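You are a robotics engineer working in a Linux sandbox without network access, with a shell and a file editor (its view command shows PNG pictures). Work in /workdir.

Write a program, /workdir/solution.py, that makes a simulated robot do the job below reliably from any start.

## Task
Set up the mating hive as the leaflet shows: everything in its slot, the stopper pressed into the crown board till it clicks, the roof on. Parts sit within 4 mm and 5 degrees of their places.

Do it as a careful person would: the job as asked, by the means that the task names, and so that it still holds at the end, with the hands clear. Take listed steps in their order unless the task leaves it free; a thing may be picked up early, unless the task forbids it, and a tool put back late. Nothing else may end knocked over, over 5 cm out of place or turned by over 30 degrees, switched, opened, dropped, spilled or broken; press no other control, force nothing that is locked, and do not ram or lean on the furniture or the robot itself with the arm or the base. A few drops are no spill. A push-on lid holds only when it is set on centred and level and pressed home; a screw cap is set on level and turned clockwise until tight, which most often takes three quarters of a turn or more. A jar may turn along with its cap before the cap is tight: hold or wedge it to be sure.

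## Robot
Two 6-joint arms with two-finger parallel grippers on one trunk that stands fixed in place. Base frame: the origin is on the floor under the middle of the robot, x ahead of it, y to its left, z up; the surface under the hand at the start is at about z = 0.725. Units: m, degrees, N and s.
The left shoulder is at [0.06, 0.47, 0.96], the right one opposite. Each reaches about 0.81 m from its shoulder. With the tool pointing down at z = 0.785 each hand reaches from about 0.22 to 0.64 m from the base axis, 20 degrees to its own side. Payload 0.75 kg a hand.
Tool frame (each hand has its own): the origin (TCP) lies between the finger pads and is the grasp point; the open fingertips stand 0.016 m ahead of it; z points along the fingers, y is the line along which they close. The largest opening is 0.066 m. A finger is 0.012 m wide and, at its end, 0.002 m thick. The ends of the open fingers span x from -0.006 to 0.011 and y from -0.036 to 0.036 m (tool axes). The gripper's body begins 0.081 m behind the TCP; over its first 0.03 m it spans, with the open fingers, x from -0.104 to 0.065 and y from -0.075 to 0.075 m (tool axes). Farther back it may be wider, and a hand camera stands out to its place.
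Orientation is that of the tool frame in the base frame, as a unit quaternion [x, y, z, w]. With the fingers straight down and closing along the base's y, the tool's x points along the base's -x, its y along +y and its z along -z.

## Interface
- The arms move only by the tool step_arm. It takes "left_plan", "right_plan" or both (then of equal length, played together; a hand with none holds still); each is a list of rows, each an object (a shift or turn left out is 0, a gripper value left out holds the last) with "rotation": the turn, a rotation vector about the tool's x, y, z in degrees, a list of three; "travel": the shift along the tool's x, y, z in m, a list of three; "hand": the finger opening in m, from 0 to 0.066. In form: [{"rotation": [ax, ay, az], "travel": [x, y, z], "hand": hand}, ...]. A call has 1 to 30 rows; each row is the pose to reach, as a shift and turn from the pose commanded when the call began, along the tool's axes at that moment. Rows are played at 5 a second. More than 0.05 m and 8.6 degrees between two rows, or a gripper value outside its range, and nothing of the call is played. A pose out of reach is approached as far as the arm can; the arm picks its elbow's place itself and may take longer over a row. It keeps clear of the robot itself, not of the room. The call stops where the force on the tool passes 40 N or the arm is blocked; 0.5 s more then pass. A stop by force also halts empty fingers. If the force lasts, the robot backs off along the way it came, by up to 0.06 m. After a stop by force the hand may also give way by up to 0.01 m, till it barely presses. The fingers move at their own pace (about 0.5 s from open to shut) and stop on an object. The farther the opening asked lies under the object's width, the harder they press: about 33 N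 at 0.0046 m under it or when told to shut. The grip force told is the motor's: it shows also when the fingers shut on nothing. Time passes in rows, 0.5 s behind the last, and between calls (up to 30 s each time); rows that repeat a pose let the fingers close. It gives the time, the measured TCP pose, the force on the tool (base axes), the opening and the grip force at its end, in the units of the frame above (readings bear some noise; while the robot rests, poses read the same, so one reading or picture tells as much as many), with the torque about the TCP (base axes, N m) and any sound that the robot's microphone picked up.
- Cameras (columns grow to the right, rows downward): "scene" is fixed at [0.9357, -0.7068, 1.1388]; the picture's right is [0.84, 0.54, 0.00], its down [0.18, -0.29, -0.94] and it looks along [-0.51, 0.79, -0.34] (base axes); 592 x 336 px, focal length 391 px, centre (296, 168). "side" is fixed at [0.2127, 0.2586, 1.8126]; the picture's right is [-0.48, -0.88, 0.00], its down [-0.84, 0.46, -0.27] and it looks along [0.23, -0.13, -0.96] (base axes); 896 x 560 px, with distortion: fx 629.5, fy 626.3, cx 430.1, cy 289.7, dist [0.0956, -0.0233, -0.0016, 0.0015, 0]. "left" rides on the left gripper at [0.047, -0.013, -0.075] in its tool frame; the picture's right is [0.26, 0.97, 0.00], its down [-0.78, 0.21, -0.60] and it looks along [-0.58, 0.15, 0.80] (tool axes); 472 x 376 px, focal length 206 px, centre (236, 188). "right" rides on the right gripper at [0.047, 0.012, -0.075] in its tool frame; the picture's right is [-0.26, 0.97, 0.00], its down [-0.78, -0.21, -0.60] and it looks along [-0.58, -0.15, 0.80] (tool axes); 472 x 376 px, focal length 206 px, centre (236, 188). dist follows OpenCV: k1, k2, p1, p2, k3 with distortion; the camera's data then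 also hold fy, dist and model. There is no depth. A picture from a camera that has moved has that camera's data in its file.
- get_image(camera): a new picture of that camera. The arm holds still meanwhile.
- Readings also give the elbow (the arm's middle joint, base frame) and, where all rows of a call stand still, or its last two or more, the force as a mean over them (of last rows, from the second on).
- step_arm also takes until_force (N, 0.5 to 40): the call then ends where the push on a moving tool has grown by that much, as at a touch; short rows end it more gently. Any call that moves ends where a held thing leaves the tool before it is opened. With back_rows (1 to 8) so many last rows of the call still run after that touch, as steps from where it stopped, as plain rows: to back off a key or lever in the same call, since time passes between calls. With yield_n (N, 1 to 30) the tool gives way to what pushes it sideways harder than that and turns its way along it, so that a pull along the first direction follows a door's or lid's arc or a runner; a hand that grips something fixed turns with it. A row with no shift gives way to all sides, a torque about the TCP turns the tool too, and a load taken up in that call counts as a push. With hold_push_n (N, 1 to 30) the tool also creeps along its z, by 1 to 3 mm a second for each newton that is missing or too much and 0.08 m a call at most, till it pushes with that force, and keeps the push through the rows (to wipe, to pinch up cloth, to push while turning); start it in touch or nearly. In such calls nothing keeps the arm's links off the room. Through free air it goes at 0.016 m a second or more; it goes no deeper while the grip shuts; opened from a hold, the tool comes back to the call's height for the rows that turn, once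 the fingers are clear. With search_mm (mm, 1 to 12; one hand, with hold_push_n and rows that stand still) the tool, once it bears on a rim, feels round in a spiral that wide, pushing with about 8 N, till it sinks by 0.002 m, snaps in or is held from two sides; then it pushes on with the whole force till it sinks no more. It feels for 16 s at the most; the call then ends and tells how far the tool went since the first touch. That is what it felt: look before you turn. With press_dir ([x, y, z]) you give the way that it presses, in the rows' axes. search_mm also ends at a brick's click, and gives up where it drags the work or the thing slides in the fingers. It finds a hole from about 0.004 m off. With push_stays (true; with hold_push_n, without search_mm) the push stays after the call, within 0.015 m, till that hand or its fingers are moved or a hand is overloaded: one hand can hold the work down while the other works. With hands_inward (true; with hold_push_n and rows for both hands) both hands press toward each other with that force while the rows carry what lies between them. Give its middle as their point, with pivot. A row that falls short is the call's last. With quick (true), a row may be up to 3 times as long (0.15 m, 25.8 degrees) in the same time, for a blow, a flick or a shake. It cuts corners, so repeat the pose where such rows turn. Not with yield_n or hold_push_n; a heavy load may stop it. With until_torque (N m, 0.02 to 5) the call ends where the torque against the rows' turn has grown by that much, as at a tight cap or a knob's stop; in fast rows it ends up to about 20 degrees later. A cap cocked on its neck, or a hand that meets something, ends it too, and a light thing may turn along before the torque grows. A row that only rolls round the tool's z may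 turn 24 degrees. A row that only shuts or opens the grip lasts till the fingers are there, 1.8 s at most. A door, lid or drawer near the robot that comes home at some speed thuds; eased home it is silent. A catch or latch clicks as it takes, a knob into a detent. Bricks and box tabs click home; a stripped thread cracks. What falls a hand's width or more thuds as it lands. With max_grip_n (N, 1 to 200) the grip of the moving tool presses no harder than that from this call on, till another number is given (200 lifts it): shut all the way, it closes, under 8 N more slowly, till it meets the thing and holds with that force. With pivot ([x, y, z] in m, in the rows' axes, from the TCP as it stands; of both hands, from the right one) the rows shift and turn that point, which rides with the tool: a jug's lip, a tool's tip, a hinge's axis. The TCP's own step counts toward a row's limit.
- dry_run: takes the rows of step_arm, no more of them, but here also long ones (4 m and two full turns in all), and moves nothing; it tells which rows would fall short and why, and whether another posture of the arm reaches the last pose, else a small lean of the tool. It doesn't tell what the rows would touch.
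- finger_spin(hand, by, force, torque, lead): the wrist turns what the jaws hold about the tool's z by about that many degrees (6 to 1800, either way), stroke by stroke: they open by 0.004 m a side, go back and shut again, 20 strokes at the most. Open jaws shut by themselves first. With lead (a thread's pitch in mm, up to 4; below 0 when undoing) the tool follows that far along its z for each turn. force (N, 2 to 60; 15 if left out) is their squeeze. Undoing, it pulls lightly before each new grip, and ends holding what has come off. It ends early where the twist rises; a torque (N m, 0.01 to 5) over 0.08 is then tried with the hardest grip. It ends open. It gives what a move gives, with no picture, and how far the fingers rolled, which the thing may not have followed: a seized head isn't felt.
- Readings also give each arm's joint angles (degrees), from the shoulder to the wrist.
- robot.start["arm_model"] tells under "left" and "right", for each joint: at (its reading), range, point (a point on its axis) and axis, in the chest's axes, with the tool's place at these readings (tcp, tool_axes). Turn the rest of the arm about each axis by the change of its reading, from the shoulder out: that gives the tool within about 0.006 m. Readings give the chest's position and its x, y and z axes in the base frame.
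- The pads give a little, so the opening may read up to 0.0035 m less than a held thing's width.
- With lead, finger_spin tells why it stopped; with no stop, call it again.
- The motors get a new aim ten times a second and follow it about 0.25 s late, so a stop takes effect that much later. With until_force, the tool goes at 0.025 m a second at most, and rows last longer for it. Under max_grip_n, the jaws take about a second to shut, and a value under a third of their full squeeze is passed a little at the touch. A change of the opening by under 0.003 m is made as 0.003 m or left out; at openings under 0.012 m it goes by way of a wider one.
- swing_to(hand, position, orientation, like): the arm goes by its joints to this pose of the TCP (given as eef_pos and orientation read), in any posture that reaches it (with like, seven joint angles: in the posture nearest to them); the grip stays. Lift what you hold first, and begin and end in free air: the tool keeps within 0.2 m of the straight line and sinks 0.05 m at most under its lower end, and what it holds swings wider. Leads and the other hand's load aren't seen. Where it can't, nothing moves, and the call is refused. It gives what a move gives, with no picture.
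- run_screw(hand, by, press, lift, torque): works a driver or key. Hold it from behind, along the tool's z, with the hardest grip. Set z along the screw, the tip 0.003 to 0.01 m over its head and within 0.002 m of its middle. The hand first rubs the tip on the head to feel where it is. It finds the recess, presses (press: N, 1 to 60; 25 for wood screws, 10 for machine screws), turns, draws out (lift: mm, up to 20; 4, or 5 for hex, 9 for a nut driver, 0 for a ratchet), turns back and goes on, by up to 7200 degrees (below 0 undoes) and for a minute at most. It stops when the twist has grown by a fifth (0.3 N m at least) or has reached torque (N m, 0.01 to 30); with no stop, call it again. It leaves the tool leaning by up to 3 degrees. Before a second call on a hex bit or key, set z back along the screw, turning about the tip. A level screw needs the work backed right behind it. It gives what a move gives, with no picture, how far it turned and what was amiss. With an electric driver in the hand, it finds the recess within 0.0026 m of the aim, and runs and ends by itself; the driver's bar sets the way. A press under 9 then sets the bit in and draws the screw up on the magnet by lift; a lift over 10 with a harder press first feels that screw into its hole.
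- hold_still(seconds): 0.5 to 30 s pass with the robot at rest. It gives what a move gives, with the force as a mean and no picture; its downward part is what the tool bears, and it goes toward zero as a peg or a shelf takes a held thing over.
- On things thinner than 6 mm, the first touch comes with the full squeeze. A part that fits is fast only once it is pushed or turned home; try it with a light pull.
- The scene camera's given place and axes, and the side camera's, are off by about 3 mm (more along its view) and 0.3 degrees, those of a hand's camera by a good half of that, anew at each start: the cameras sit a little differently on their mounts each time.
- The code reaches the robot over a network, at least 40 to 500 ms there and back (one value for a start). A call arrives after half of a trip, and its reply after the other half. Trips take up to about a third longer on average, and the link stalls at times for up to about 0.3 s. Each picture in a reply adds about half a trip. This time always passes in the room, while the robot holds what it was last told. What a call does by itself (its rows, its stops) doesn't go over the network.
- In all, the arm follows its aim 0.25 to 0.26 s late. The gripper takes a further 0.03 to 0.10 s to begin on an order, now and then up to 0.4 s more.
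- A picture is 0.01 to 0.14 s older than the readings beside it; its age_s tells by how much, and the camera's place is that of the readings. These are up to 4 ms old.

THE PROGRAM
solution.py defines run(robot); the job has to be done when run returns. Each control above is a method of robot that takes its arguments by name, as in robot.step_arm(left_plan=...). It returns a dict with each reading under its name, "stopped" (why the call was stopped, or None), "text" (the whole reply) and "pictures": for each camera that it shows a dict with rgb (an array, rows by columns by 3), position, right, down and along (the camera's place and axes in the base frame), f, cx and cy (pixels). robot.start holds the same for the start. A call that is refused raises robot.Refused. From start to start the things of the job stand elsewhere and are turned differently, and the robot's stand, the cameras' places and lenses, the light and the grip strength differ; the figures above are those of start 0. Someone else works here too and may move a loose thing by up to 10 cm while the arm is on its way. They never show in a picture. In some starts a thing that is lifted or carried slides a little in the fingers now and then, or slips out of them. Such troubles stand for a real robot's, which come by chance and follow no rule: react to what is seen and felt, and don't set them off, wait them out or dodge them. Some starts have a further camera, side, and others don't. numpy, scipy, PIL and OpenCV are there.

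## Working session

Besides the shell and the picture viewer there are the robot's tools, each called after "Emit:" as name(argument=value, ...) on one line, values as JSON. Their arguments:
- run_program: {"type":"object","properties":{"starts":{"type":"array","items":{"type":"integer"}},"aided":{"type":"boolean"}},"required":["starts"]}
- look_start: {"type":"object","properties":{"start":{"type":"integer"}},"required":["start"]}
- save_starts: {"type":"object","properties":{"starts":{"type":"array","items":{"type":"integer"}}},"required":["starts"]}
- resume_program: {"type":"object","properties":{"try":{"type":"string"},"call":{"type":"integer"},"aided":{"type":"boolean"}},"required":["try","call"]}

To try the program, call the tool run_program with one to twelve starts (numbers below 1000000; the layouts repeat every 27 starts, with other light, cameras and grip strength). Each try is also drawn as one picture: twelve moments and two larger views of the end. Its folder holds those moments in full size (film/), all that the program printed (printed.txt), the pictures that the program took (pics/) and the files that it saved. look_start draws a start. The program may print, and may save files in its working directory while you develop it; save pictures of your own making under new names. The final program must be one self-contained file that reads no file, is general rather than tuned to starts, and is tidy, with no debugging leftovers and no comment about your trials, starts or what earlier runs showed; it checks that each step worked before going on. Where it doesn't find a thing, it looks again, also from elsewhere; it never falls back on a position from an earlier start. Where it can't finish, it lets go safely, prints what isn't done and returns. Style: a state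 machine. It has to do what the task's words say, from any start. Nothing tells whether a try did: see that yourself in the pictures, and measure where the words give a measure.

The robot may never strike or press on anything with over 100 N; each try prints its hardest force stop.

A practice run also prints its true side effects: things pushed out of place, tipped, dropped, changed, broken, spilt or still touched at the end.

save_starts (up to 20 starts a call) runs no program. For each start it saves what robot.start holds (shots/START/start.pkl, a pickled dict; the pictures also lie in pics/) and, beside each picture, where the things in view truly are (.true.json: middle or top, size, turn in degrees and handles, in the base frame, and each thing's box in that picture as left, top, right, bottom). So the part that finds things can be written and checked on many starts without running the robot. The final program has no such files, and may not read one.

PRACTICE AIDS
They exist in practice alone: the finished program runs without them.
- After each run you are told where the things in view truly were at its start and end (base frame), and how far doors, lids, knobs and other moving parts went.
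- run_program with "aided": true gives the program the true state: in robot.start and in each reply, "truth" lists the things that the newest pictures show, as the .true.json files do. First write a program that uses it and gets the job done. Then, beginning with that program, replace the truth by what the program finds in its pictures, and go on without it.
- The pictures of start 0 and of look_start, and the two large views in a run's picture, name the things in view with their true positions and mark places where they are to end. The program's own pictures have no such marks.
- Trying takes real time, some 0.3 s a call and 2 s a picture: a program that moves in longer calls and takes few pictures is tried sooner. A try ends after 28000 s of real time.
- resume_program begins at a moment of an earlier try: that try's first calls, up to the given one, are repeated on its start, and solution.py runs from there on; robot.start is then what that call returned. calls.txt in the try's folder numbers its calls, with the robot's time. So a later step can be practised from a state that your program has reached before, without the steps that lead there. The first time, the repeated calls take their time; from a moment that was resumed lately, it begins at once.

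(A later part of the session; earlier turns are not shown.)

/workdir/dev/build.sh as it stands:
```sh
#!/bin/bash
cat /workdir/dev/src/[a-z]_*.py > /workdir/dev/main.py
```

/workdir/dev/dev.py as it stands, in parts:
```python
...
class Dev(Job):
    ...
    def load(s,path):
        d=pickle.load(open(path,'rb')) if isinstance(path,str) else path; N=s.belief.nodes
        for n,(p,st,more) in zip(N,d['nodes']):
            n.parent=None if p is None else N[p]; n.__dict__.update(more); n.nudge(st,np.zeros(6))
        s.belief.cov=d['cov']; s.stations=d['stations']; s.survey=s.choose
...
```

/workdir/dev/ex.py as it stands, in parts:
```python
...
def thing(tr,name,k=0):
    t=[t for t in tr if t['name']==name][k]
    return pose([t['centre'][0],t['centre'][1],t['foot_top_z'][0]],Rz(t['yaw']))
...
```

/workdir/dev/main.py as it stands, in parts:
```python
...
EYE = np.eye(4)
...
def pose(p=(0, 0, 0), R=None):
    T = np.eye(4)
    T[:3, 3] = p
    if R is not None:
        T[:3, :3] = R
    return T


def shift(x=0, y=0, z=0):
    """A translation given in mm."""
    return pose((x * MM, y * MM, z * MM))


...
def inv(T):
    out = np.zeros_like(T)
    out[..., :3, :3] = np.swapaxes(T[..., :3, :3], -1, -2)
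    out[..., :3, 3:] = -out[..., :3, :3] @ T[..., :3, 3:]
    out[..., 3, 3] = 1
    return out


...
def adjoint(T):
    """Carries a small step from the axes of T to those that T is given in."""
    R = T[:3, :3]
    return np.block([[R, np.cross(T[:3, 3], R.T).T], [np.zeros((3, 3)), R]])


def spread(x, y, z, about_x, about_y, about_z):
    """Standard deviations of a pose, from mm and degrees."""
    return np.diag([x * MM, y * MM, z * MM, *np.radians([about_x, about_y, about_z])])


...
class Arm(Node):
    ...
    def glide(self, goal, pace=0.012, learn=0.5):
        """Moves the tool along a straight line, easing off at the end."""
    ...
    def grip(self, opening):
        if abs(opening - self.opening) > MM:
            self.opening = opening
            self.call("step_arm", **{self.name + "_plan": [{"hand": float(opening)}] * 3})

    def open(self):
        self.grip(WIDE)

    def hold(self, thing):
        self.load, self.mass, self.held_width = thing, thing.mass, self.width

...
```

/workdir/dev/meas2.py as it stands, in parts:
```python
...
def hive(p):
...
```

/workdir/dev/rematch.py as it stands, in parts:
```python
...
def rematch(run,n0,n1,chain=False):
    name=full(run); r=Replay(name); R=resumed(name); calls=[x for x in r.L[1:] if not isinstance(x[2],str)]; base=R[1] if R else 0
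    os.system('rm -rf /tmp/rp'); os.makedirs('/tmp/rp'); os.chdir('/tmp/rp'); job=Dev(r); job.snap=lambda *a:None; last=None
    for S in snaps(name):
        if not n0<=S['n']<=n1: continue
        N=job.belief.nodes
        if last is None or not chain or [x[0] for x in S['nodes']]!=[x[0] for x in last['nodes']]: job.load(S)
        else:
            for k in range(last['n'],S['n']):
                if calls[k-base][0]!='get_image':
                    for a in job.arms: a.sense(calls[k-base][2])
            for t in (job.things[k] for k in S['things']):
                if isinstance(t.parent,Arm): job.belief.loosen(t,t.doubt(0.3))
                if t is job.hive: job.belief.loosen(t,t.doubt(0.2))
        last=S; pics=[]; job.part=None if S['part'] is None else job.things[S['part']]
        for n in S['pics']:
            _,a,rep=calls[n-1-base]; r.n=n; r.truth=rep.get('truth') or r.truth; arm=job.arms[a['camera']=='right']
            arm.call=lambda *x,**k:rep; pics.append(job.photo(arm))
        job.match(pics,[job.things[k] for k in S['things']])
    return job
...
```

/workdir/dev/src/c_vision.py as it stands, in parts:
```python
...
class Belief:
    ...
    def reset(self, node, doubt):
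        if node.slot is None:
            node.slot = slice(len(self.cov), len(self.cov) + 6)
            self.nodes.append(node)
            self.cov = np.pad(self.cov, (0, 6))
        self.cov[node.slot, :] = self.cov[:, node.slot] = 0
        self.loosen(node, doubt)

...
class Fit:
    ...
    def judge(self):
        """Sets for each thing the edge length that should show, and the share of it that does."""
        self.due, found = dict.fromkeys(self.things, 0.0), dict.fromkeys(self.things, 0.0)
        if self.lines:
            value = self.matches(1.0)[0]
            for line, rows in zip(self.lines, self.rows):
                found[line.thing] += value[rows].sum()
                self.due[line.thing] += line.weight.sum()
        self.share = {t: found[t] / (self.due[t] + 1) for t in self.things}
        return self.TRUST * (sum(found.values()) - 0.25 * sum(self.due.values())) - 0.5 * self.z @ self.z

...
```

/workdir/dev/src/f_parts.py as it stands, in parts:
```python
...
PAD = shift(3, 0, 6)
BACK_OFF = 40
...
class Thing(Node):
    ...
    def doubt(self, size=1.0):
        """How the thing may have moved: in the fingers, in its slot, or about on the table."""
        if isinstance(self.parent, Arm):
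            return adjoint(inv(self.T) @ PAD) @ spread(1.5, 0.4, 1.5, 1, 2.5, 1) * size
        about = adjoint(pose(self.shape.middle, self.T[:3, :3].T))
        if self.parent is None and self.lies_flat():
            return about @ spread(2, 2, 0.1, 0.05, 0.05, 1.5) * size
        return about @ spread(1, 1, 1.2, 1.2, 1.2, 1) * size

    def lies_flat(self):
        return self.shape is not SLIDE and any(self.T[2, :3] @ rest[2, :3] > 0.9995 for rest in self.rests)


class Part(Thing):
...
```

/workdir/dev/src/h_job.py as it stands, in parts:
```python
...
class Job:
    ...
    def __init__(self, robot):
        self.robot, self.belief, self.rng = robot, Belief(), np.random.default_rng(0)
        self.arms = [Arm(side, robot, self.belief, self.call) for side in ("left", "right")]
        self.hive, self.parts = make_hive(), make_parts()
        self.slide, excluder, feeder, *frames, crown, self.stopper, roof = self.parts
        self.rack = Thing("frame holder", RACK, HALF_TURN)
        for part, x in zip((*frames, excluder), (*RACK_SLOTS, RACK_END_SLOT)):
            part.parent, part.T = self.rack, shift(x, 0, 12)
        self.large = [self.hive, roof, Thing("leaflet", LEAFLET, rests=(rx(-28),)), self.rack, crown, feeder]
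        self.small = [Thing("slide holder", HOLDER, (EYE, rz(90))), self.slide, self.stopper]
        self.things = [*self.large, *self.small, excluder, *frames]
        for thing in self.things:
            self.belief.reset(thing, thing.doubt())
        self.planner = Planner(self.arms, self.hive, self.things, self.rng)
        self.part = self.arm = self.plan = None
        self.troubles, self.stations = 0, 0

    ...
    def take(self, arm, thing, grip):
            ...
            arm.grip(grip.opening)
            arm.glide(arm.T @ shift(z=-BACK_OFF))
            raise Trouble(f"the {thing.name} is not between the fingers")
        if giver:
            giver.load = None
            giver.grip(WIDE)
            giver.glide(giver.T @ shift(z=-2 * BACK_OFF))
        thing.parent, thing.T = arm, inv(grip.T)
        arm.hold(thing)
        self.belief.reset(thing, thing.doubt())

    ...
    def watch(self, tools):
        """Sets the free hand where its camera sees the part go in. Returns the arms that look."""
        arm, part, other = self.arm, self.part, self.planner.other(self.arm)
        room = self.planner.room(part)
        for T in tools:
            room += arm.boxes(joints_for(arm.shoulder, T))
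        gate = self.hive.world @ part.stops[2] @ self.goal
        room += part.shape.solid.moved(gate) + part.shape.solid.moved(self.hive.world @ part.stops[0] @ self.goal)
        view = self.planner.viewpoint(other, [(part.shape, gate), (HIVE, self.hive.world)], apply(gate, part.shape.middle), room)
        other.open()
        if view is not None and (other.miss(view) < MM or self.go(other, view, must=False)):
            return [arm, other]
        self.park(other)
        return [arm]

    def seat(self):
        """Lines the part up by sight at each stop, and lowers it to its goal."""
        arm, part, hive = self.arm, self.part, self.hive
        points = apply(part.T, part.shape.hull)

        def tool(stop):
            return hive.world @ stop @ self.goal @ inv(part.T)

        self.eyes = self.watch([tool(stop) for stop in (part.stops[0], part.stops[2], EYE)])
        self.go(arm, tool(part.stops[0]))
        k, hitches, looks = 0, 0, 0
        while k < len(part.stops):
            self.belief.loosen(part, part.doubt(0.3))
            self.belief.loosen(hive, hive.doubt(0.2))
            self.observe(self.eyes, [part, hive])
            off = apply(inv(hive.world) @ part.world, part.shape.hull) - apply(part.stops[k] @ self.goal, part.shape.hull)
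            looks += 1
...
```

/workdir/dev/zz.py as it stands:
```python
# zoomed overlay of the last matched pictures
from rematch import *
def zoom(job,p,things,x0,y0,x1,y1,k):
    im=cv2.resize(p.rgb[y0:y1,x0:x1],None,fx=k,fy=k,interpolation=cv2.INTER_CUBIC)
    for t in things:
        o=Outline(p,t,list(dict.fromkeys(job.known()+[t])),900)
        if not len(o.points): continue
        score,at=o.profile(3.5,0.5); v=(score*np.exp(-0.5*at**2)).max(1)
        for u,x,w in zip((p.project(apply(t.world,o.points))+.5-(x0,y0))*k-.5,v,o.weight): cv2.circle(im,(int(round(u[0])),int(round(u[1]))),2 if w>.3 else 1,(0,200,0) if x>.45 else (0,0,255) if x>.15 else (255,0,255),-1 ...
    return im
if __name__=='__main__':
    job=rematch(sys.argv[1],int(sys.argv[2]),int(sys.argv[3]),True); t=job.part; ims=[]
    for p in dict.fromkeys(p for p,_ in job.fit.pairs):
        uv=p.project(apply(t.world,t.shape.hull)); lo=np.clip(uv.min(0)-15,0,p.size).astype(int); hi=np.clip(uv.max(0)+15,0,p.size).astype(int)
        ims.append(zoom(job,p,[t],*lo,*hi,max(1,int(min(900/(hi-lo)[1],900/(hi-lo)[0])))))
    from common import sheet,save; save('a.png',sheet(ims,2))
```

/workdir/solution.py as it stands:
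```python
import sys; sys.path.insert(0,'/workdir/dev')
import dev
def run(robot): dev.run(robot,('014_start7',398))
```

View /workdir/v/a.png

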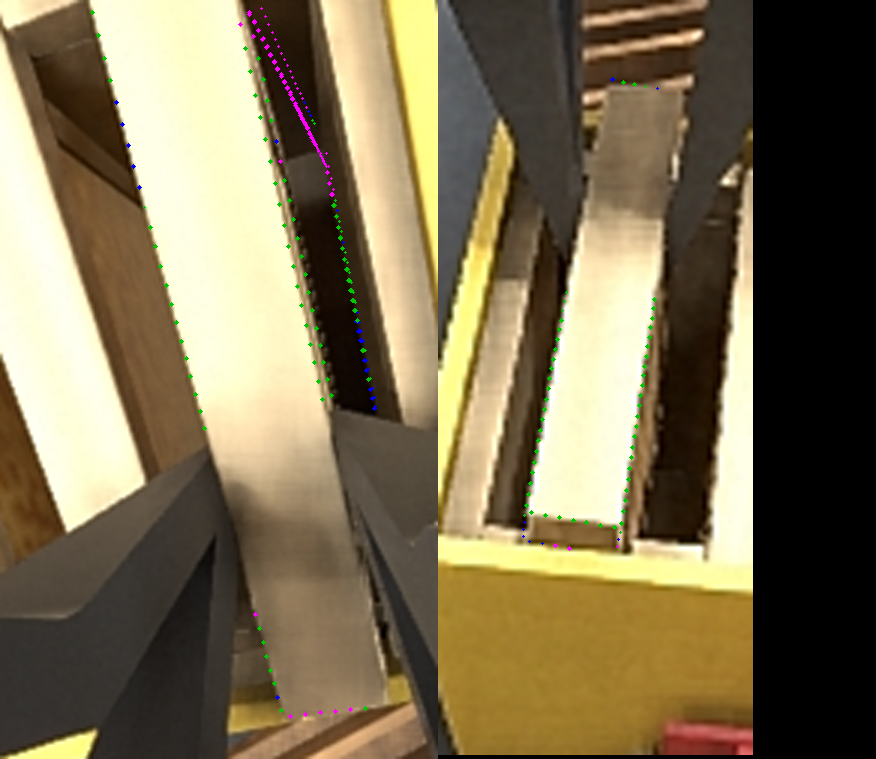

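```bash
cd /workdir/dev; python3 - <<'E'
p='/workdir/dev/src/f_parts.py'; s=open(p).read()
old=s[s.index("        if isinstance(self.parent, Arm):\n            return adjoint"):s.index("    def lies_flat")]
new='''        if isinstance(self.parent, Arm):
            return self.at_pads(spread(1.5, 0.1, 1.5, 0.1, 2.5, 0.1)) * size
        about = adjoint(pose(self.shape.middle, self.T[:3, :3].T))
        if self.parent is not None:
            return about @ spread(1, 1, 0.6, 0.5, 0.5, 0.6) * size
        return about @ (spread(2, 2, 0.1, 0.05, 0.05, 1.5) if self.lies_flat() else spread(1.5, 1.5, 1, 1.2, 1.2, 1.5)) * size

    def at_pads(self, doubt):
        return adjoint(inv(self.T) @ PAD) @ doubt

'''
s=s.replace(old,new); open(p,'w').write(s)
p='/workdir/dev/src/h_job.py'; s=open(p).read()
s=s.replace("""        arm.hold(thing)
        self.belief.reset(thing, thing.doubt())""","""        arm.hold(thing)
        self.belief.reset(thing, thing.at_pads(spread(1.5, 0.4, 1.5, 0.8, 2.5, 0.6) if grip.final else spread(2, 1, 2, 5, 5, 5)))""")
s=s.replace("""        self.belief.reset(thing, thing.doubt())
        arm.glide(arm.T @ shift(z=-BACK_OFF), pace=0.008)""","""        self.belief.reset(thing, thing.doubt(1.5))
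        arm.glide(arm.T @ shift(z=-BACK_OFF), pace=0.008)""")
s=s.replace("for stop in (part.stops[0], part.stops[2], EYE)])","for stop in (part.stops[0], part.stops[1], EYE)])")
s=s.replace("gate = self.hive.world @ part.stops[2] @ self.goal","gate = self.hive.world @ part.stops[1] @ self.goal")
open(p,'w').write(s)
p='/workdir/dev/src/c_vision.py'; s=open(p).read()
s=s.replace("- 0.25 * sum(self.due.values())","- 0.3 * sum(self.due.values())"); open(p,'w').write(s)
p='/workdir/dev/rematch.py'; s=open(p).read()
s=s.replace("""!=[x[0] for x in last['nodes']]: job.load(S)
""","""!=[x[0] for x in last['nodes']]:
            job.load(S)
            for t in job.things:
                if last and isinstance(t.parent,Arm) and t.grips: job.belief.reset(t,t.at_pads(spread(2, 0.4, 2, 0.8, 3.5, 0.6)))
""");open(p,'w').write(s)
E
./build.sh; python3 rematch.py 017 400 575 c | cut -c1-200
```

```text
 400     0s match r holder 0.63/306 stoppe 0.72/24 fr3 0.79/81 fr4 0.65/92  0.5s holder[-0.  0. -0.] y-0 t0/0 holder[-1. -1. -0.] y-0 t0/0
 403     0s match r fr3 0.85/107 holder 0.68/336  0.3s fr3[-1.  2.  0.] y-0 t1/0 holder[-0. -0. -0.] y-0 t0/0
 413     0s match r fr3 0.61/92  0.1s fr3[ 0.  1. -1.] y+0 t1/0
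 417     0s match rl fr3 0.57/248 hive 0.60/739 | off [  2.4   2.9 113.7] [-0.3 -0.7  0. ]  0.6s fr3[-0.  0.  1.] y+1 t1/1 hive[-0.  1.  1.] y+1 t0/0
 428     0s match rl fr3 0.44/175 hive 0.67/683 | off [-0.1  0.1 18.6] [-0.   0.1  0.1]  0.6s fr3[-0.  1.  0.] y+1 t0/0 hive[-1.  1.  1.] y+1 t0/0
 433     0s match rl fr3 0.52/142 hive 0.66/648 | off [-0.6 -0.5 11.3] [-0.1  0.3  0. ]  0.6s fr3[-1.  1. -0.] y+1 t0/0 hive[-1.  1.  1.] y+1 t0/0
 436     0s match rl fr3 0.53/125 hive 0.66/623 | off [ 0.8 -0.8  6.5] [-0.2  0.1 -0. ]  0.6s fr3[-0.  1.  0.] y+1 t0/0 hive[-1.  1.  1.] y+1 t0/0
 447     0s match rl fr3 0.60/187 hive 0.71/952 | off [-0.7 -0.1  0.8] [ 0.1  0.3 -0. ]  0.6s fr3[-1.  0.  0.] y+1 t0/0 hive[-1.  1.  1.] y+1 t0/0
 450     0s match r holder 0.69/463 stoppe 0.72/28 fr4 0.72/142  0.4s holder[-0. -1. -0.] y+0 t0/0 holder[-0. -1. -0.] y-0 t0/0
 453     0s match r fr4 0.79/271 holder 0.71/532  0.3s fr4[-2. -1.  2.] y-0 t2/0 holder[-0. -1. -0.] y-0 t0/0
 460     0s match r fr4 0.52/75  0.1s fr4[-1.  0.  0.] y-0 t1/0
 465     0s match rl fr4 0.30/177 hive 0.66/954 | off [ -1.1   2.6 113.7] [5.  0.9 1.5]  0.6s fr4[-1.  0.  1.] y+0 t5/5 hive[-1.  1.  1.] y+1 t0/0
 477     0s match rl fr4 0.37/152 hive 0.64/709 | off [-0.   3.4 16.1] [ 2.   0.2 -0.6]  0.5s fr4[-1.  1.  1.] y-0 t2/2 hive[-1.  1.  1.] y+1 t0/0
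 483     0s match rl fr4 0.32/150 hive 0.65/721 | off [ 0.9 -0.1 17.9] [-0.   0.2 -0. ]  0.5s fr4[-1.  1.  1.] y+0 t0/0 hive[-1.  1.  1.] y+1 t0/0
 489     0s match rl fr4 0.33/156 hive 0.66/715 | off [-1.2 -1.8 19. ] [-0.6  0.5  0.2]  0.5s fr4[-1.  1.  1.] y-0 t1/1 hive[-1.  1.  1.] y+1 t0/0
 495     0s match rl fr4 0.38/132 hive 0.66/732 | off [ 9.1  2.  18. ] [ 0.6 -5.9  0.1]  0.5s fr4[-0.  2.  1.] y-0 t6/6 hive[-1.  1.  1.] y+1 t0/0
 504     0s match rl fr4 0.34/134 hive 0.66/687 | off [10.4  0.3  9.8] [-0.4 -6.   0.2]  0.5s fr4[-1.  2.  0.] y-0 t6/6 hive[-1.  1.  1.] y+1 t0/0
 511     0s match rl fr4 0.36/132 hive 0.65/670 | off [9.7 0.5 5.8] [-0.4 -6.2 -0. ]  0.4s fr4[-1.  1.  0.] y+1 t6/6 hive[-1.  1.  1.] y+1 t0/0
 525     0s match rl fr4 0.52/160 hive 0.68/949 | off [-0.8 -0.5  1.2] [0.1 1.1 0.1]  0.6s fr4[-1.  2.  1.] y+0 t1/0 hive[-2.  2.  1.] y+0 t0/0
 527     0s match l roof 0.54/197 board 0.68/266  0.2s roof[-3. -3. -1.] y+1 t0/0 board[-3. -2.  1.] y+0 t0/0
 530     0s match l board 0.61/220  0.1s board[-3. -2.  2.] y+0 t0/0
 540     0s match l board 0.56/154  0.1s board[-3. -1.  1.] y+0 t0/0
 545     0s match lr board 0.54/347 hive 0.57/212 | off [-1.4 -2.  32.8] [ 0.  -0.2  0.4]  0.4s board[-2.  1. -1.] y+1 t0/0 hive[-3.  1.  0.] y+0 t0/0
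 550     0s match lr board 0.53/289 hive 0.62/204 | off [-0.   0.8  9.4] [-0.1  0.1 -0.1]  0.4s board[-2.  1. -0.] y+0 t0/0 hive[-3.  2. -0.] y+0 t0/0
 555     0s match lr board 0.47/205 hive 0.62/255 | off [0.4 0.4 1.4] [0.2 0.1 0.1]  0.4s board[-2.  2. -0.] y+0 t0/0 hive[-3.  2. -0.] y+0 t0/0
 563     0s match lr board 0.49/273 hive 0.65/381 | off [-1.   0.1  0.1] [ 0.7  0.  -0.1]  0.5s board[-1.  1.  0.] y+0 t0/0 hive[-2.  1. -0.] y+0 t0/0
 565     0s match r stoppe 0.77/41  0.1s holder[ 0. -0. -1.] y+0 t1/0 stoppe[ 2.  0. -1.] y+54 t0/0
 568     0s match r stoppe 0.68/47  0.0s stoppe[ 3.  1. -1.] y+54 t0/0
 575     0s match r stoppe 0.72/32  0.0s stoppe[ 2.  2. -1.] y+54 t1/0
```

```bash
cd /workdir/dev; python3 zz.py 017 450 465 | tail -1
```

```text
 465     0s match rl fr4 0.30/177 hive 0.66/954 | off [ -1.1   2.6 113.7] [5.  0.9 1.5]  0.5s fr4[-1.  0.  1.] y+0 t5/5 hive[-1.  1.  1.] y+1 t0/0
```

View /workdir/v/a.png

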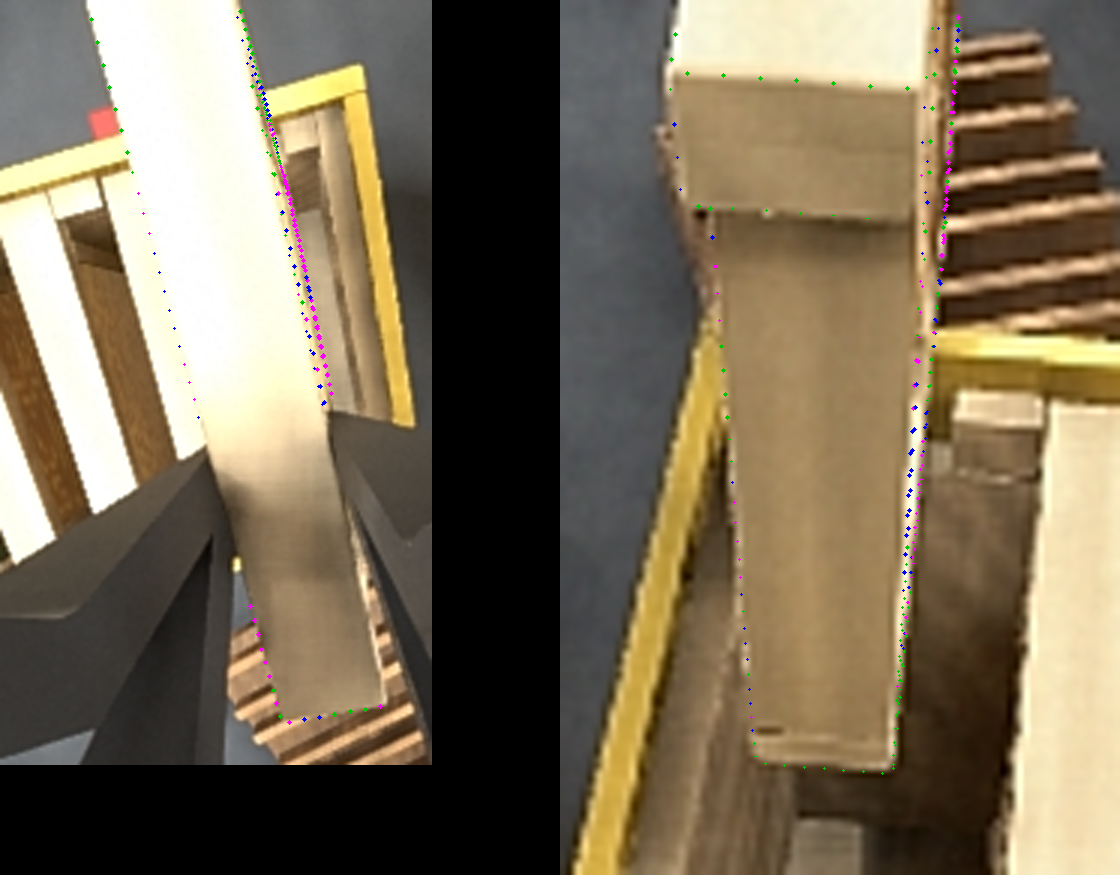

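```bash
cd /workdir/dev; wc -l src/*.py; cat stub.sh; cat build.sh; cat src/h_job.py
```

```text
  256 src/a_geometry.py
  162 src/b_things.py
  321 src/c_vision.py
  103 src/d_search.py
  197 src/e_arm.py
  115 src/f_parts.py
  297 src/g_plan.py
  424 src/h_job.py
 1875 total
#!/bin/bash
# stub.sh [run call]
if [ -n "$1" ]; then R="('$(basename /workdir/runs/$1*)',$2)"; else R=None; fi
echo "import sys; sys.path.insert(0,'/workdir/dev')
import dev
def run(robot): dev.run(robot,$R)" > /workdir/solution.py
#!/bin/bash
cat /workdir/dev/src/[a-z]_*.py > /workdir/dev/main.py


# ------------------------------------------------------------------ the job

# Tool poses for looking the table over with the left hand: x, y, z, turn and tilt.
SURVEY = [(0.44, 0.2, 1.06, -20, 0), (0.36, 0.42, 1.06, -80, 0), (0.54, 0.42, 1.05, -100, 12), (0.29, 0.27, 1.07, 15, 0)]
SECOND_SURVEY = [(0.3, 0.14, 1.0, -50, 0), (0.58, 0.2, 1.04, -45, -15), (0.5, 0.48, 1.0, 20, 0), (0.3, 0.5, 1.0, 60, 0)]
SEEN = 0.24


class Job:
    """The state machine. Each state is a method that returns the next state."""

    def __init__(self, robot):
        self.robot, self.belief, self.rng = robot, Belief(), np.random.default_rng(0)
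        self.arms = [Arm(side, robot, self.belief, self.call) for side in ("left", "right")]
        self.hive, self.parts = make_hive(), make_parts()
        self.slide, excluder, feeder, *frames, crown, self.stopper, roof = self.parts
        self.rack = Thing("frame holder", RACK, HALF_TURN)
        for part, x in zip((*frames, excluder), (*RACK_SLOTS, RACK_END_SLOT)):
            part.parent, part.T = self.rack, shift(x, 0, 12)
        self.large = [self.hive, roof, Thing("leaflet", LEAFLET, rests=(rx(-28),)), self.rack, crown, feeder]
        self.small = [Thing("slide holder", HOLDER, (EYE, rz(90))), self.slide, self.stopper]
        self.things = [*self.large, *self.small, excluder, *frames]
        for thing in self.things:
            self.belief.reset(thing, thing.doubt())
        self.planner = Planner(self.arms, self.hive, self.things, self.rng)
        self.part = self.arm = self.plan = None
        self.troubles, self.stations = 0, 0

    def run(self):
        state = self.survey
        while state:
            try:
                state = state()
            except (Trouble, self.robot.Refused) as trouble:
                print("Trouble:", trouble)
                self.troubles += 1
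                state = self.recover if self.troubles < 6 else None

    def call(self, name, **arguments):
        reply = getattr(self.robot, name)(**arguments)
        if name != "get_image":
            for arm in self.arms:
                arm.sense(reply)
        return reply

    # -------------------------------------------------------------- seeing

    def known(self):
        return [t for t in self.things if t.known]

    def family(self, thing):
        return [t for t in self.things if t.rides_on(thing)]

    def photo(self, arm):
        return arm.picture(self.planner.other(arm))

    def match(self, pictures, things):
        """Refines the belief by the pictures. Returns those things that don't show where they should."""
        before, results = self.belief.save(), []
        for size, penalty in ((0, 0), (3, 2.5)):
            for thing in things:
                self.belief.loosen(thing, thing.doubt(size))
            for arm in self.arms:
                self.belief.loosen(arm, np.eye(6) * math.radians(0.1 * size))
            fit = Fit(self.belief, pictures, things, self.known(), tries=2)
            results.append((fit.merit - penalty, fit, self.belief.save()))
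            self.belief.restore(before)
        _, self.fit, after = max(results, key=lambda result: result[0])
        lost = [t for t in things if self.fit.due[t] > 12 and self.fit.share[t] < SEEN]
        rest = [t for t in things if t not in lost]
        if not lost:
            self.belief.restore(after)
            self.fit.keep()
            return []
        lost = [t for t in lost if self.fit.due[t] > 60 or any(p.shows(p.project(t.centre()), 15) for p in pictures)]
        return lost + (self.match(pictures, rest) if rest else [])

    def observe(self, arms, things):
        """Looks at the things with the arms' cameras; they have to be about where they are thought to be."""
        lost = self.match([self.photo(arm) for arm in arms], things)
        for thing in lost:
            thing.known = False
        if lost:
            raise Trouble("not where it was: " + ", ".join(t.name for t in lost))

    def spot(self, thing, pictures):
        """Searches the pictures for a thing, together with what rides on it."""
        family = self.family(thing)
        others = [t for t in self.known() if t not in family]
        hull = outermost(np.vstack([apply(inv(thing.world) @ t.world, t.shape.hull) for t in family]))
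        hunt = Hunt(pictures, hull, set().union(*(t.shape.materials for t in family)), others, self.rng)
        guesses = hunt.best(thing.rests) + (hunt.best(thing.rests, True, 2) if thing is self.slide else [])
        if len(pictures) == 1:
            guesses = [T for T in guesses if np.linalg.norm((T - pictures[0].camera.world)[:2, 3]) < 0.33]
        before, results = self.belief.save(), []
        for guess, T in product(guesses, thing.turns):
            thing.parent, thing.T = None, guess @ T
            self.belief.reset(thing, thing.doubt(6 if len(pictures) == 1 else 4))
            views = sorted(pictures, key=lambda p: -p.shows(p.project(apply(thing.T, hull))).mean()
                           / np.linalg.norm(p.camera.world[:3, 3] - thing.centre()))[:3]
            fit = Fit(self.belief, views, family, others + family, tries=1, reach=12)
            due = sum(fit.due.values())
            if due > 10 and sum(fit.share[t] * fit.due[t] for t in family) > (SEEN + 0.08) * due:
                results.append((fit.merit, fit, self.belief.save()))
            self.belief.restore(before)
        if results:
            _, self.fit, after = max(results, key=lambda result: result[0])
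            self.belief.restore(after)
            self.fit.keep()
            for member in family:
                member.known = True
        return bool(results)

    def look_round(self, views):
        """Looks from each view with each empty hand, and finds what is not known yet."""
        pictures = []
        for arm in self.arms:
            if arm.load:
                continue
            arm.open()
            for x, y, z, turned, tilt in views:
                if self.go(arm, pose((x, y * arm.mirror, z)) @ rz(turned * arm.mirror) @ ry(tilt) @ DOWN, must=False):
                    pictures.append(self.photo(arm))
                    for thing in self.match(pictures[-1:], self.known()) if self.known() else ():
                        for member in self.family(thing.parent or thing):
                            member.known = False
                    for thing in self.large:
                        if not thing.known:
                            self.spot(thing, pictures[-1:])
            self.park(arm)
        for thing in self.things:
            if not thing.known:
                self.spot(thing, pictures)

    # -------------------------------------------------------------- moving

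    def go(self, arm, T, must=True):
        """Takes the tool to a pose through free air."""
        other, goal = self.planner.other(arm), joints_for(arm.shoulder, T)
        chain = self.planner.route(arm, goal) if leeway(arm.shoulder, T) > -2 else None
        if chain is None and leeway(arm.shoulder, T) > -2 and np.abs(other.q - other.home).max() > 8 and not other.load:
            self.park(other)
            chain = self.planner.route(arm, goal)
        if chain is None and must:
            raise Trouble(f"no free way for the {arm.name} arm")
        if chain is not None:
            arm.travel(chain)
        return chain is not None

    def park(self, arm):
        chain = self.planner.route(arm, arm.home) if np.abs(arm.q - arm.home).max() > 8 else None
        if chain:
            arm.travel(chain)

    def make_way(self, arm, tools):
        """Parks the other arm if it stands near any of the poses that this tool will take."""
        other = self.planner.other(arm)
        busy = [arm.boxes(q) for q in joints_for(arm.shoulder, np.array(tools))]
        if not other.load and other.boxes().gaps(EYE, sum(busy[1:], busy[0]), 0.07)[0] < 0.06:
            self.park(other)

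    def rise(self, arm):
        """Lifts the tool straight up till it is well clear of everything."""
        poses = np.array([shift(z=h) @ arm.T for h in range(0, 150, 10)])
        poses = poses[np.cumprod(leeway(arm.shoulder, poses) > min(2, leeway(arm.shoulder, arm.T) - 1)) > 0]
        gaps = arm.hand().gaps(poses, self.planner.room(arm), 0.024)
        k = (gaps - np.arange(len(gaps)) * 1e-5).argmax()
        if k > 2:
            arm.glide(poses[2], pace=0.006)
        if k:
            arm.glide(poses[k])

    def lower(self, arm, T, points, within=1.2 * MM):
        """Moves the tool to a pose by short steps. False if something holds it up."""
        start, step = arm.T, step_between(arm.T, T)
        count = int(np.linalg.norm(step[:3]) / 0.022) + 1
        for k in range(count):
            goal, bias = start @ step_pose(step * (k + 1) / count), arm.bias.copy()
            for _ in range(3):
                arm.glide(goal, pace=0.008)
                short = (arm.T - goal)[:3, 3] @ unit((start - T)[:3, 3])
                if arm.miss(goal, points) < (within if k == count - 1 else max(within, 2 * MM)) and short < 2 * MM:
                    break
            if short > 2.4 * MM:
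                arm.bias = bias
                return False
        return True

    # -------------------------------------------------------------- taking and letting go

    def take(self, arm, thing, grip):
        """Looks, closes in and grips the thing."""
        def tool(back=0):
            return thing.world @ grip.T @ shift(z=-back)

        giver = thing.parent if isinstance(thing.parent, Arm) else None
        eyes, near = [arm, giver] if giver else [arm], [t for t in (thing, thing.parent) if t in self.things]
        self.make_way(arm, [tool(), tool(120), shift(z=RISE) @ tool()])
        arm.open()
        for back in (120, 85):
            if gripper(WIDE).gaps(tool(back), self.planner.room(), 0.03)[0] > 0.02 and self.go(arm, tool(back), must=False):
                self.observe(eyes, near if giver else [t for t in self.known() if t in near or self.is_near(t, thing)])
                break
        arm.grip(grip.opening)
        self.go(arm, tool(BACK_OFF))
        for _ in range(3):
            self.observe(eyes, near)
            off = arm.miss(tool(BACK_OFF))
            arm.settle(tool(BACK_OFF), 1.5 * MM)
            if off < 4 * MM:
                break
        if not self.lower(arm, tool(), FINGERTIPS):
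            arm.glide(tool(BACK_OFF))
            raise Trouble(f"the fingers met something on their way to the {thing.name}")
        arm.grip(0)
        if not max(0.3 * grip.width, grip.width - 0.012) < arm.width < grip.width + 0.006:
            arm.grip(grip.opening)
            arm.glide(arm.T @ shift(z=-BACK_OFF))
            raise Trouble(f"the {thing.name} is not between the fingers")
        if giver:
            giver.load = None
            giver.grip(WIDE)
            giver.glide(giver.T @ shift(z=-2 * BACK_OFF))
        thing.parent, thing.T = arm, inv(grip.T)
        arm.hold(thing)
        self.belief.reset(thing, thing.at_pads(spread(1.5, 0.4, 1.5, 0.8, 2.5, 0.6) if grip.final else spread(2, 1, 2, 5, 5, 5)))

    @staticmethod
    def is_near(one, two):
        return np.linalg.norm(one.centre() - two.centre()) < 0.22

    def let_go(self, arm, parent):
        """Opens a little, backs out and rises. The thing then rides on the parent, or on the table."""
        thing = arm.load
        arm.mass = 0
        arm.glide(arm.T, learn=0)
        thing.parent, thing.T = parent, inv(parent.world if parent else EYE) @ thing.world
        if parent is None:
            thing.T = laid_down(thing)
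        arm.load = None
        arm.grip(min(arm.width + (RELEASE if parent else 3 * RELEASE), WIDE))
        self.belief.reset(thing, thing.doubt(1.5))
        arm.glide(arm.T @ shift(z=-BACK_OFF), pace=0.008)
        self.rise(arm)

    def put_down(self, arm, T):
        """Stands the held thing on the table at a pose that lies just below it."""
        tool = T @ inv(arm.load.T)
        arm.settle(shift(z=8) @ tool, 2 * MM)
        arm.glide(shift(z=-2) @ tool, pace=0.004, learn=0)
        self.let_go(arm, None)

    # -------------------------------------------------------------- the states

    def survey(self):
        for views in (SURVEY, SECOND_SURVEY):
            if not all(t.known for t in self.things):
                self.look_round(views)
        missing = [t.name for t in (self.hive, *self.parts) if not t.known]
        if missing:
            raise Trouble("not found: " + ", ".join(missing))
        return self.choose

    def choose(self):
        left = [p for p in self.parts if not p.placed]
        if not left:
            return self.finish
        self.part = left[0]
        self.plan = self.planner.plan(self.part)
        if len(left) == len(self.parts) and not self.stations or self.plan.cost > 11 and self.stations < 5:
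            self.stations += 1
            self.carry = self.planner.station(left)
            if self.carry:
                return self.station
        if np.isinf(self.plan.cost):
            raise Trouble(f"no way to take the {self.part.name}")
        return self.pick

    def station(self):
        _, arm, grip, way = self.carry
        print("Standing the hive within reach")
        self.make_way(arm, way[::4] @ grip.T)
        self.take(arm, self.hive, grip)
        arm.mass = sum(t.mass for t in self.family(self.hive))
        arm.glide(way[1] @ grip.T, pace=0.006)
        arm.settle(way[1] @ grip.T, 3 * MM)
        arm.follow(joints_for(arm.shoulder, way[2:-1] @ grip.T), learn=0.5)
        self.observe([arm], [self.hive])
        self.put_down(arm, way[-1])
        self.inspect(arm, [self.hive])
        return self.choose

    def inspect(self, arm, things):
        """Looks at things from a good viewpoint."""
        arm.open()
        view = self.planner.viewpoint(arm, [(t.shape, t.world) for t in things], things[0].centre(),
                                      self.planner.room() + self.planner.other(arm).boxes())
        if view is not None:
            self.go(arm, view, must=False)
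        self.observe([arm], things)

    def pick(self):
        print("Taking the", self.part.name)
        self.arm = self.plan.arm
        self.take(self.arm, self.part, self.plan.grip)
        self.rise(self.arm)
        return self.decide

    def decide(self):
        """Chooses, by how the part lies in the fingers, between seating it, passing it on and laying it down."""
        arm, part = self.arm, self.part
        self.belief.loosen(part, part.doubt())
        self.observe([arm], [part])
        self.goal = self.planner.goal_for(arm, part, arm.width)
        if self.goal is not None:
            return self.seat
        place = self.planner.place_costs(part, self.hive.world[None], self.planner.room(part, self.hive))[0].min(1)
        held = Grip(inv(part.T), arm.width, min(arm.width + 0.012, WIDE), 0, False)
        self.passing = self.planner.handover(arm, part, held, place[self.arms.index(self.planner.other(arm))])
        return self.hand_over if np.isfinite(self.passing[0]) else self.set_aside

    def hand_over(self):
        print("Passing it to the other hand")
        giver, (_, grip, meeting) = self.arm, self.passing
        self.make_way(giver, [meeting @ inv(self.part.T)])
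        self.go(giver, meeting @ inv(self.part.T))
        self.take(self.planner.other(giver), self.part, grip)
        self.arm = self.planner.other(giver)
        return self.decide

    def set_aside(self):
        print("Laying it where it is easier to take")
        spot = self.planner.aside(self.arm, self.part, self.arm.width)
        if spot is None:
            raise Trouble(f"no place to lay the {self.part.name}")
        self.go(self.arm, shift(z=40) @ spot @ inv(self.part.T))
        self.put_down(self.arm, spot)
        self.inspect(self.arm, [self.part])
        return self.choose

    def watch(self, tools):
        """Sets the free hand where its camera sees the part go in. Returns the arms that look."""
        arm, part, other = self.arm, self.part, self.planner.other(self.arm)
        room = self.planner.room(part)
        for T in tools:
            room += arm.boxes(joints_for(arm.shoulder, T))
        gate = self.hive.world @ part.stops[1] @ self.goal
        room += part.shape.solid.moved(gate) + part.shape.solid.moved(self.hive.world @ part.stops[0] @ self.goal)
        view = self.planner.viewpoint(other, [(part.shape, gate), (HIVE, self.hive.world)], apply(gate, part.shape.middle), room)
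        other.open()
        if view is not None and (other.miss(view) < MM or self.go(other, view, must=False)):
            return [arm, other]
        self.park(other)
        return [arm]

    def seat(self):
        """Lines the part up by sight at each stop, and lowers it to its goal."""
        arm, part, hive = self.arm, self.part, self.hive
        points = apply(part.T, part.shape.hull)

        def tool(stop):
            return hive.world @ stop @ self.goal @ inv(part.T)

        self.eyes = self.watch([tool(stop) for stop in (part.stops[0], part.stops[1], EYE)])
        self.go(arm, tool(part.stops[0]))
        k, hitches, looks = 0, 0, 0
        while k < len(part.stops):
            self.belief.loosen(part, part.doubt(0.3))
            self.belief.loosen(hive, hive.doubt(0.2))
            self.observe(self.eyes, [part, hive])
            off = apply(inv(hive.world) @ part.world, part.shape.hull) - apply(part.stops[k] @ self.goal, part.shape.hull)
            looks += 1
            if k > 1 and off[:, 2].max() > 2.2 * MM:
                hitches += 1
                if hitches > 5:
                    raise Trouble(f"the {part.name} does not go in")
                k, looks = k - 1, 0
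                arm.glide(tool(part.stops[k]), learn=0)
                arm.settle(tool(part.stops[k]), 0.7 * MM, points)
                continue
            arm.settle(tool(part.stops[k]), (2.5 if k == 0 else 0.8) * MM, points)
            if np.abs(off[:, :2]).max() < (6 if k == 0 else 1.8) * MM or looks > 3:
                k, looks = k + 1, 0
                self.lower(arm, tool(part.stops[k] if k < len(part.stops) else EYE), points)
        return self.press if part is self.stopper else self.leave

    def press(self):
        reply = self.call("step_arm", **{self.arm.name + "_plan": [{}] * 25}, hold_push_n=25,
                          press_dir=(self.arm.T[:3, :3].T @ -Z).tolist())
        print(reply["text"])
        self.arm.lose_aim()
        return self.leave

    def leave(self):
        arm, part = self.arm, self.part
        self.let_go(arm, self.hive)
        arm.open()
        self.observe(self.eyes, [part, self.hive])
        part.placed = True
        return self.choose

    def recover(self):
        return None

    def finish(self):
        for arm in self.arms:
            self.park(arm)
        print("Done")


def laid_down(thing):
    """The nearest pose in which a thing rests on the table."""
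    rest = max(thing.rests, key=lambda R: R[2, :3] @ thing.T[2, :3])
    flat = thing.T[:3, :3] @ rest[:3, :3].T
    T = rz(math.degrees(math.atan2(flat[1, 0] - flat[0, 1], flat[0, 0] + flat[1, 1]))) @ rest
    T[:3, 3] = apply(thing.T, thing.shape.middle) - apply(T, thing.shape.middle)
    T[2, 3] += TABLE - apply(T, thing.shape.hull)[:, 2].min()
    return T


def run(robot):
    Job(robot).run()
```

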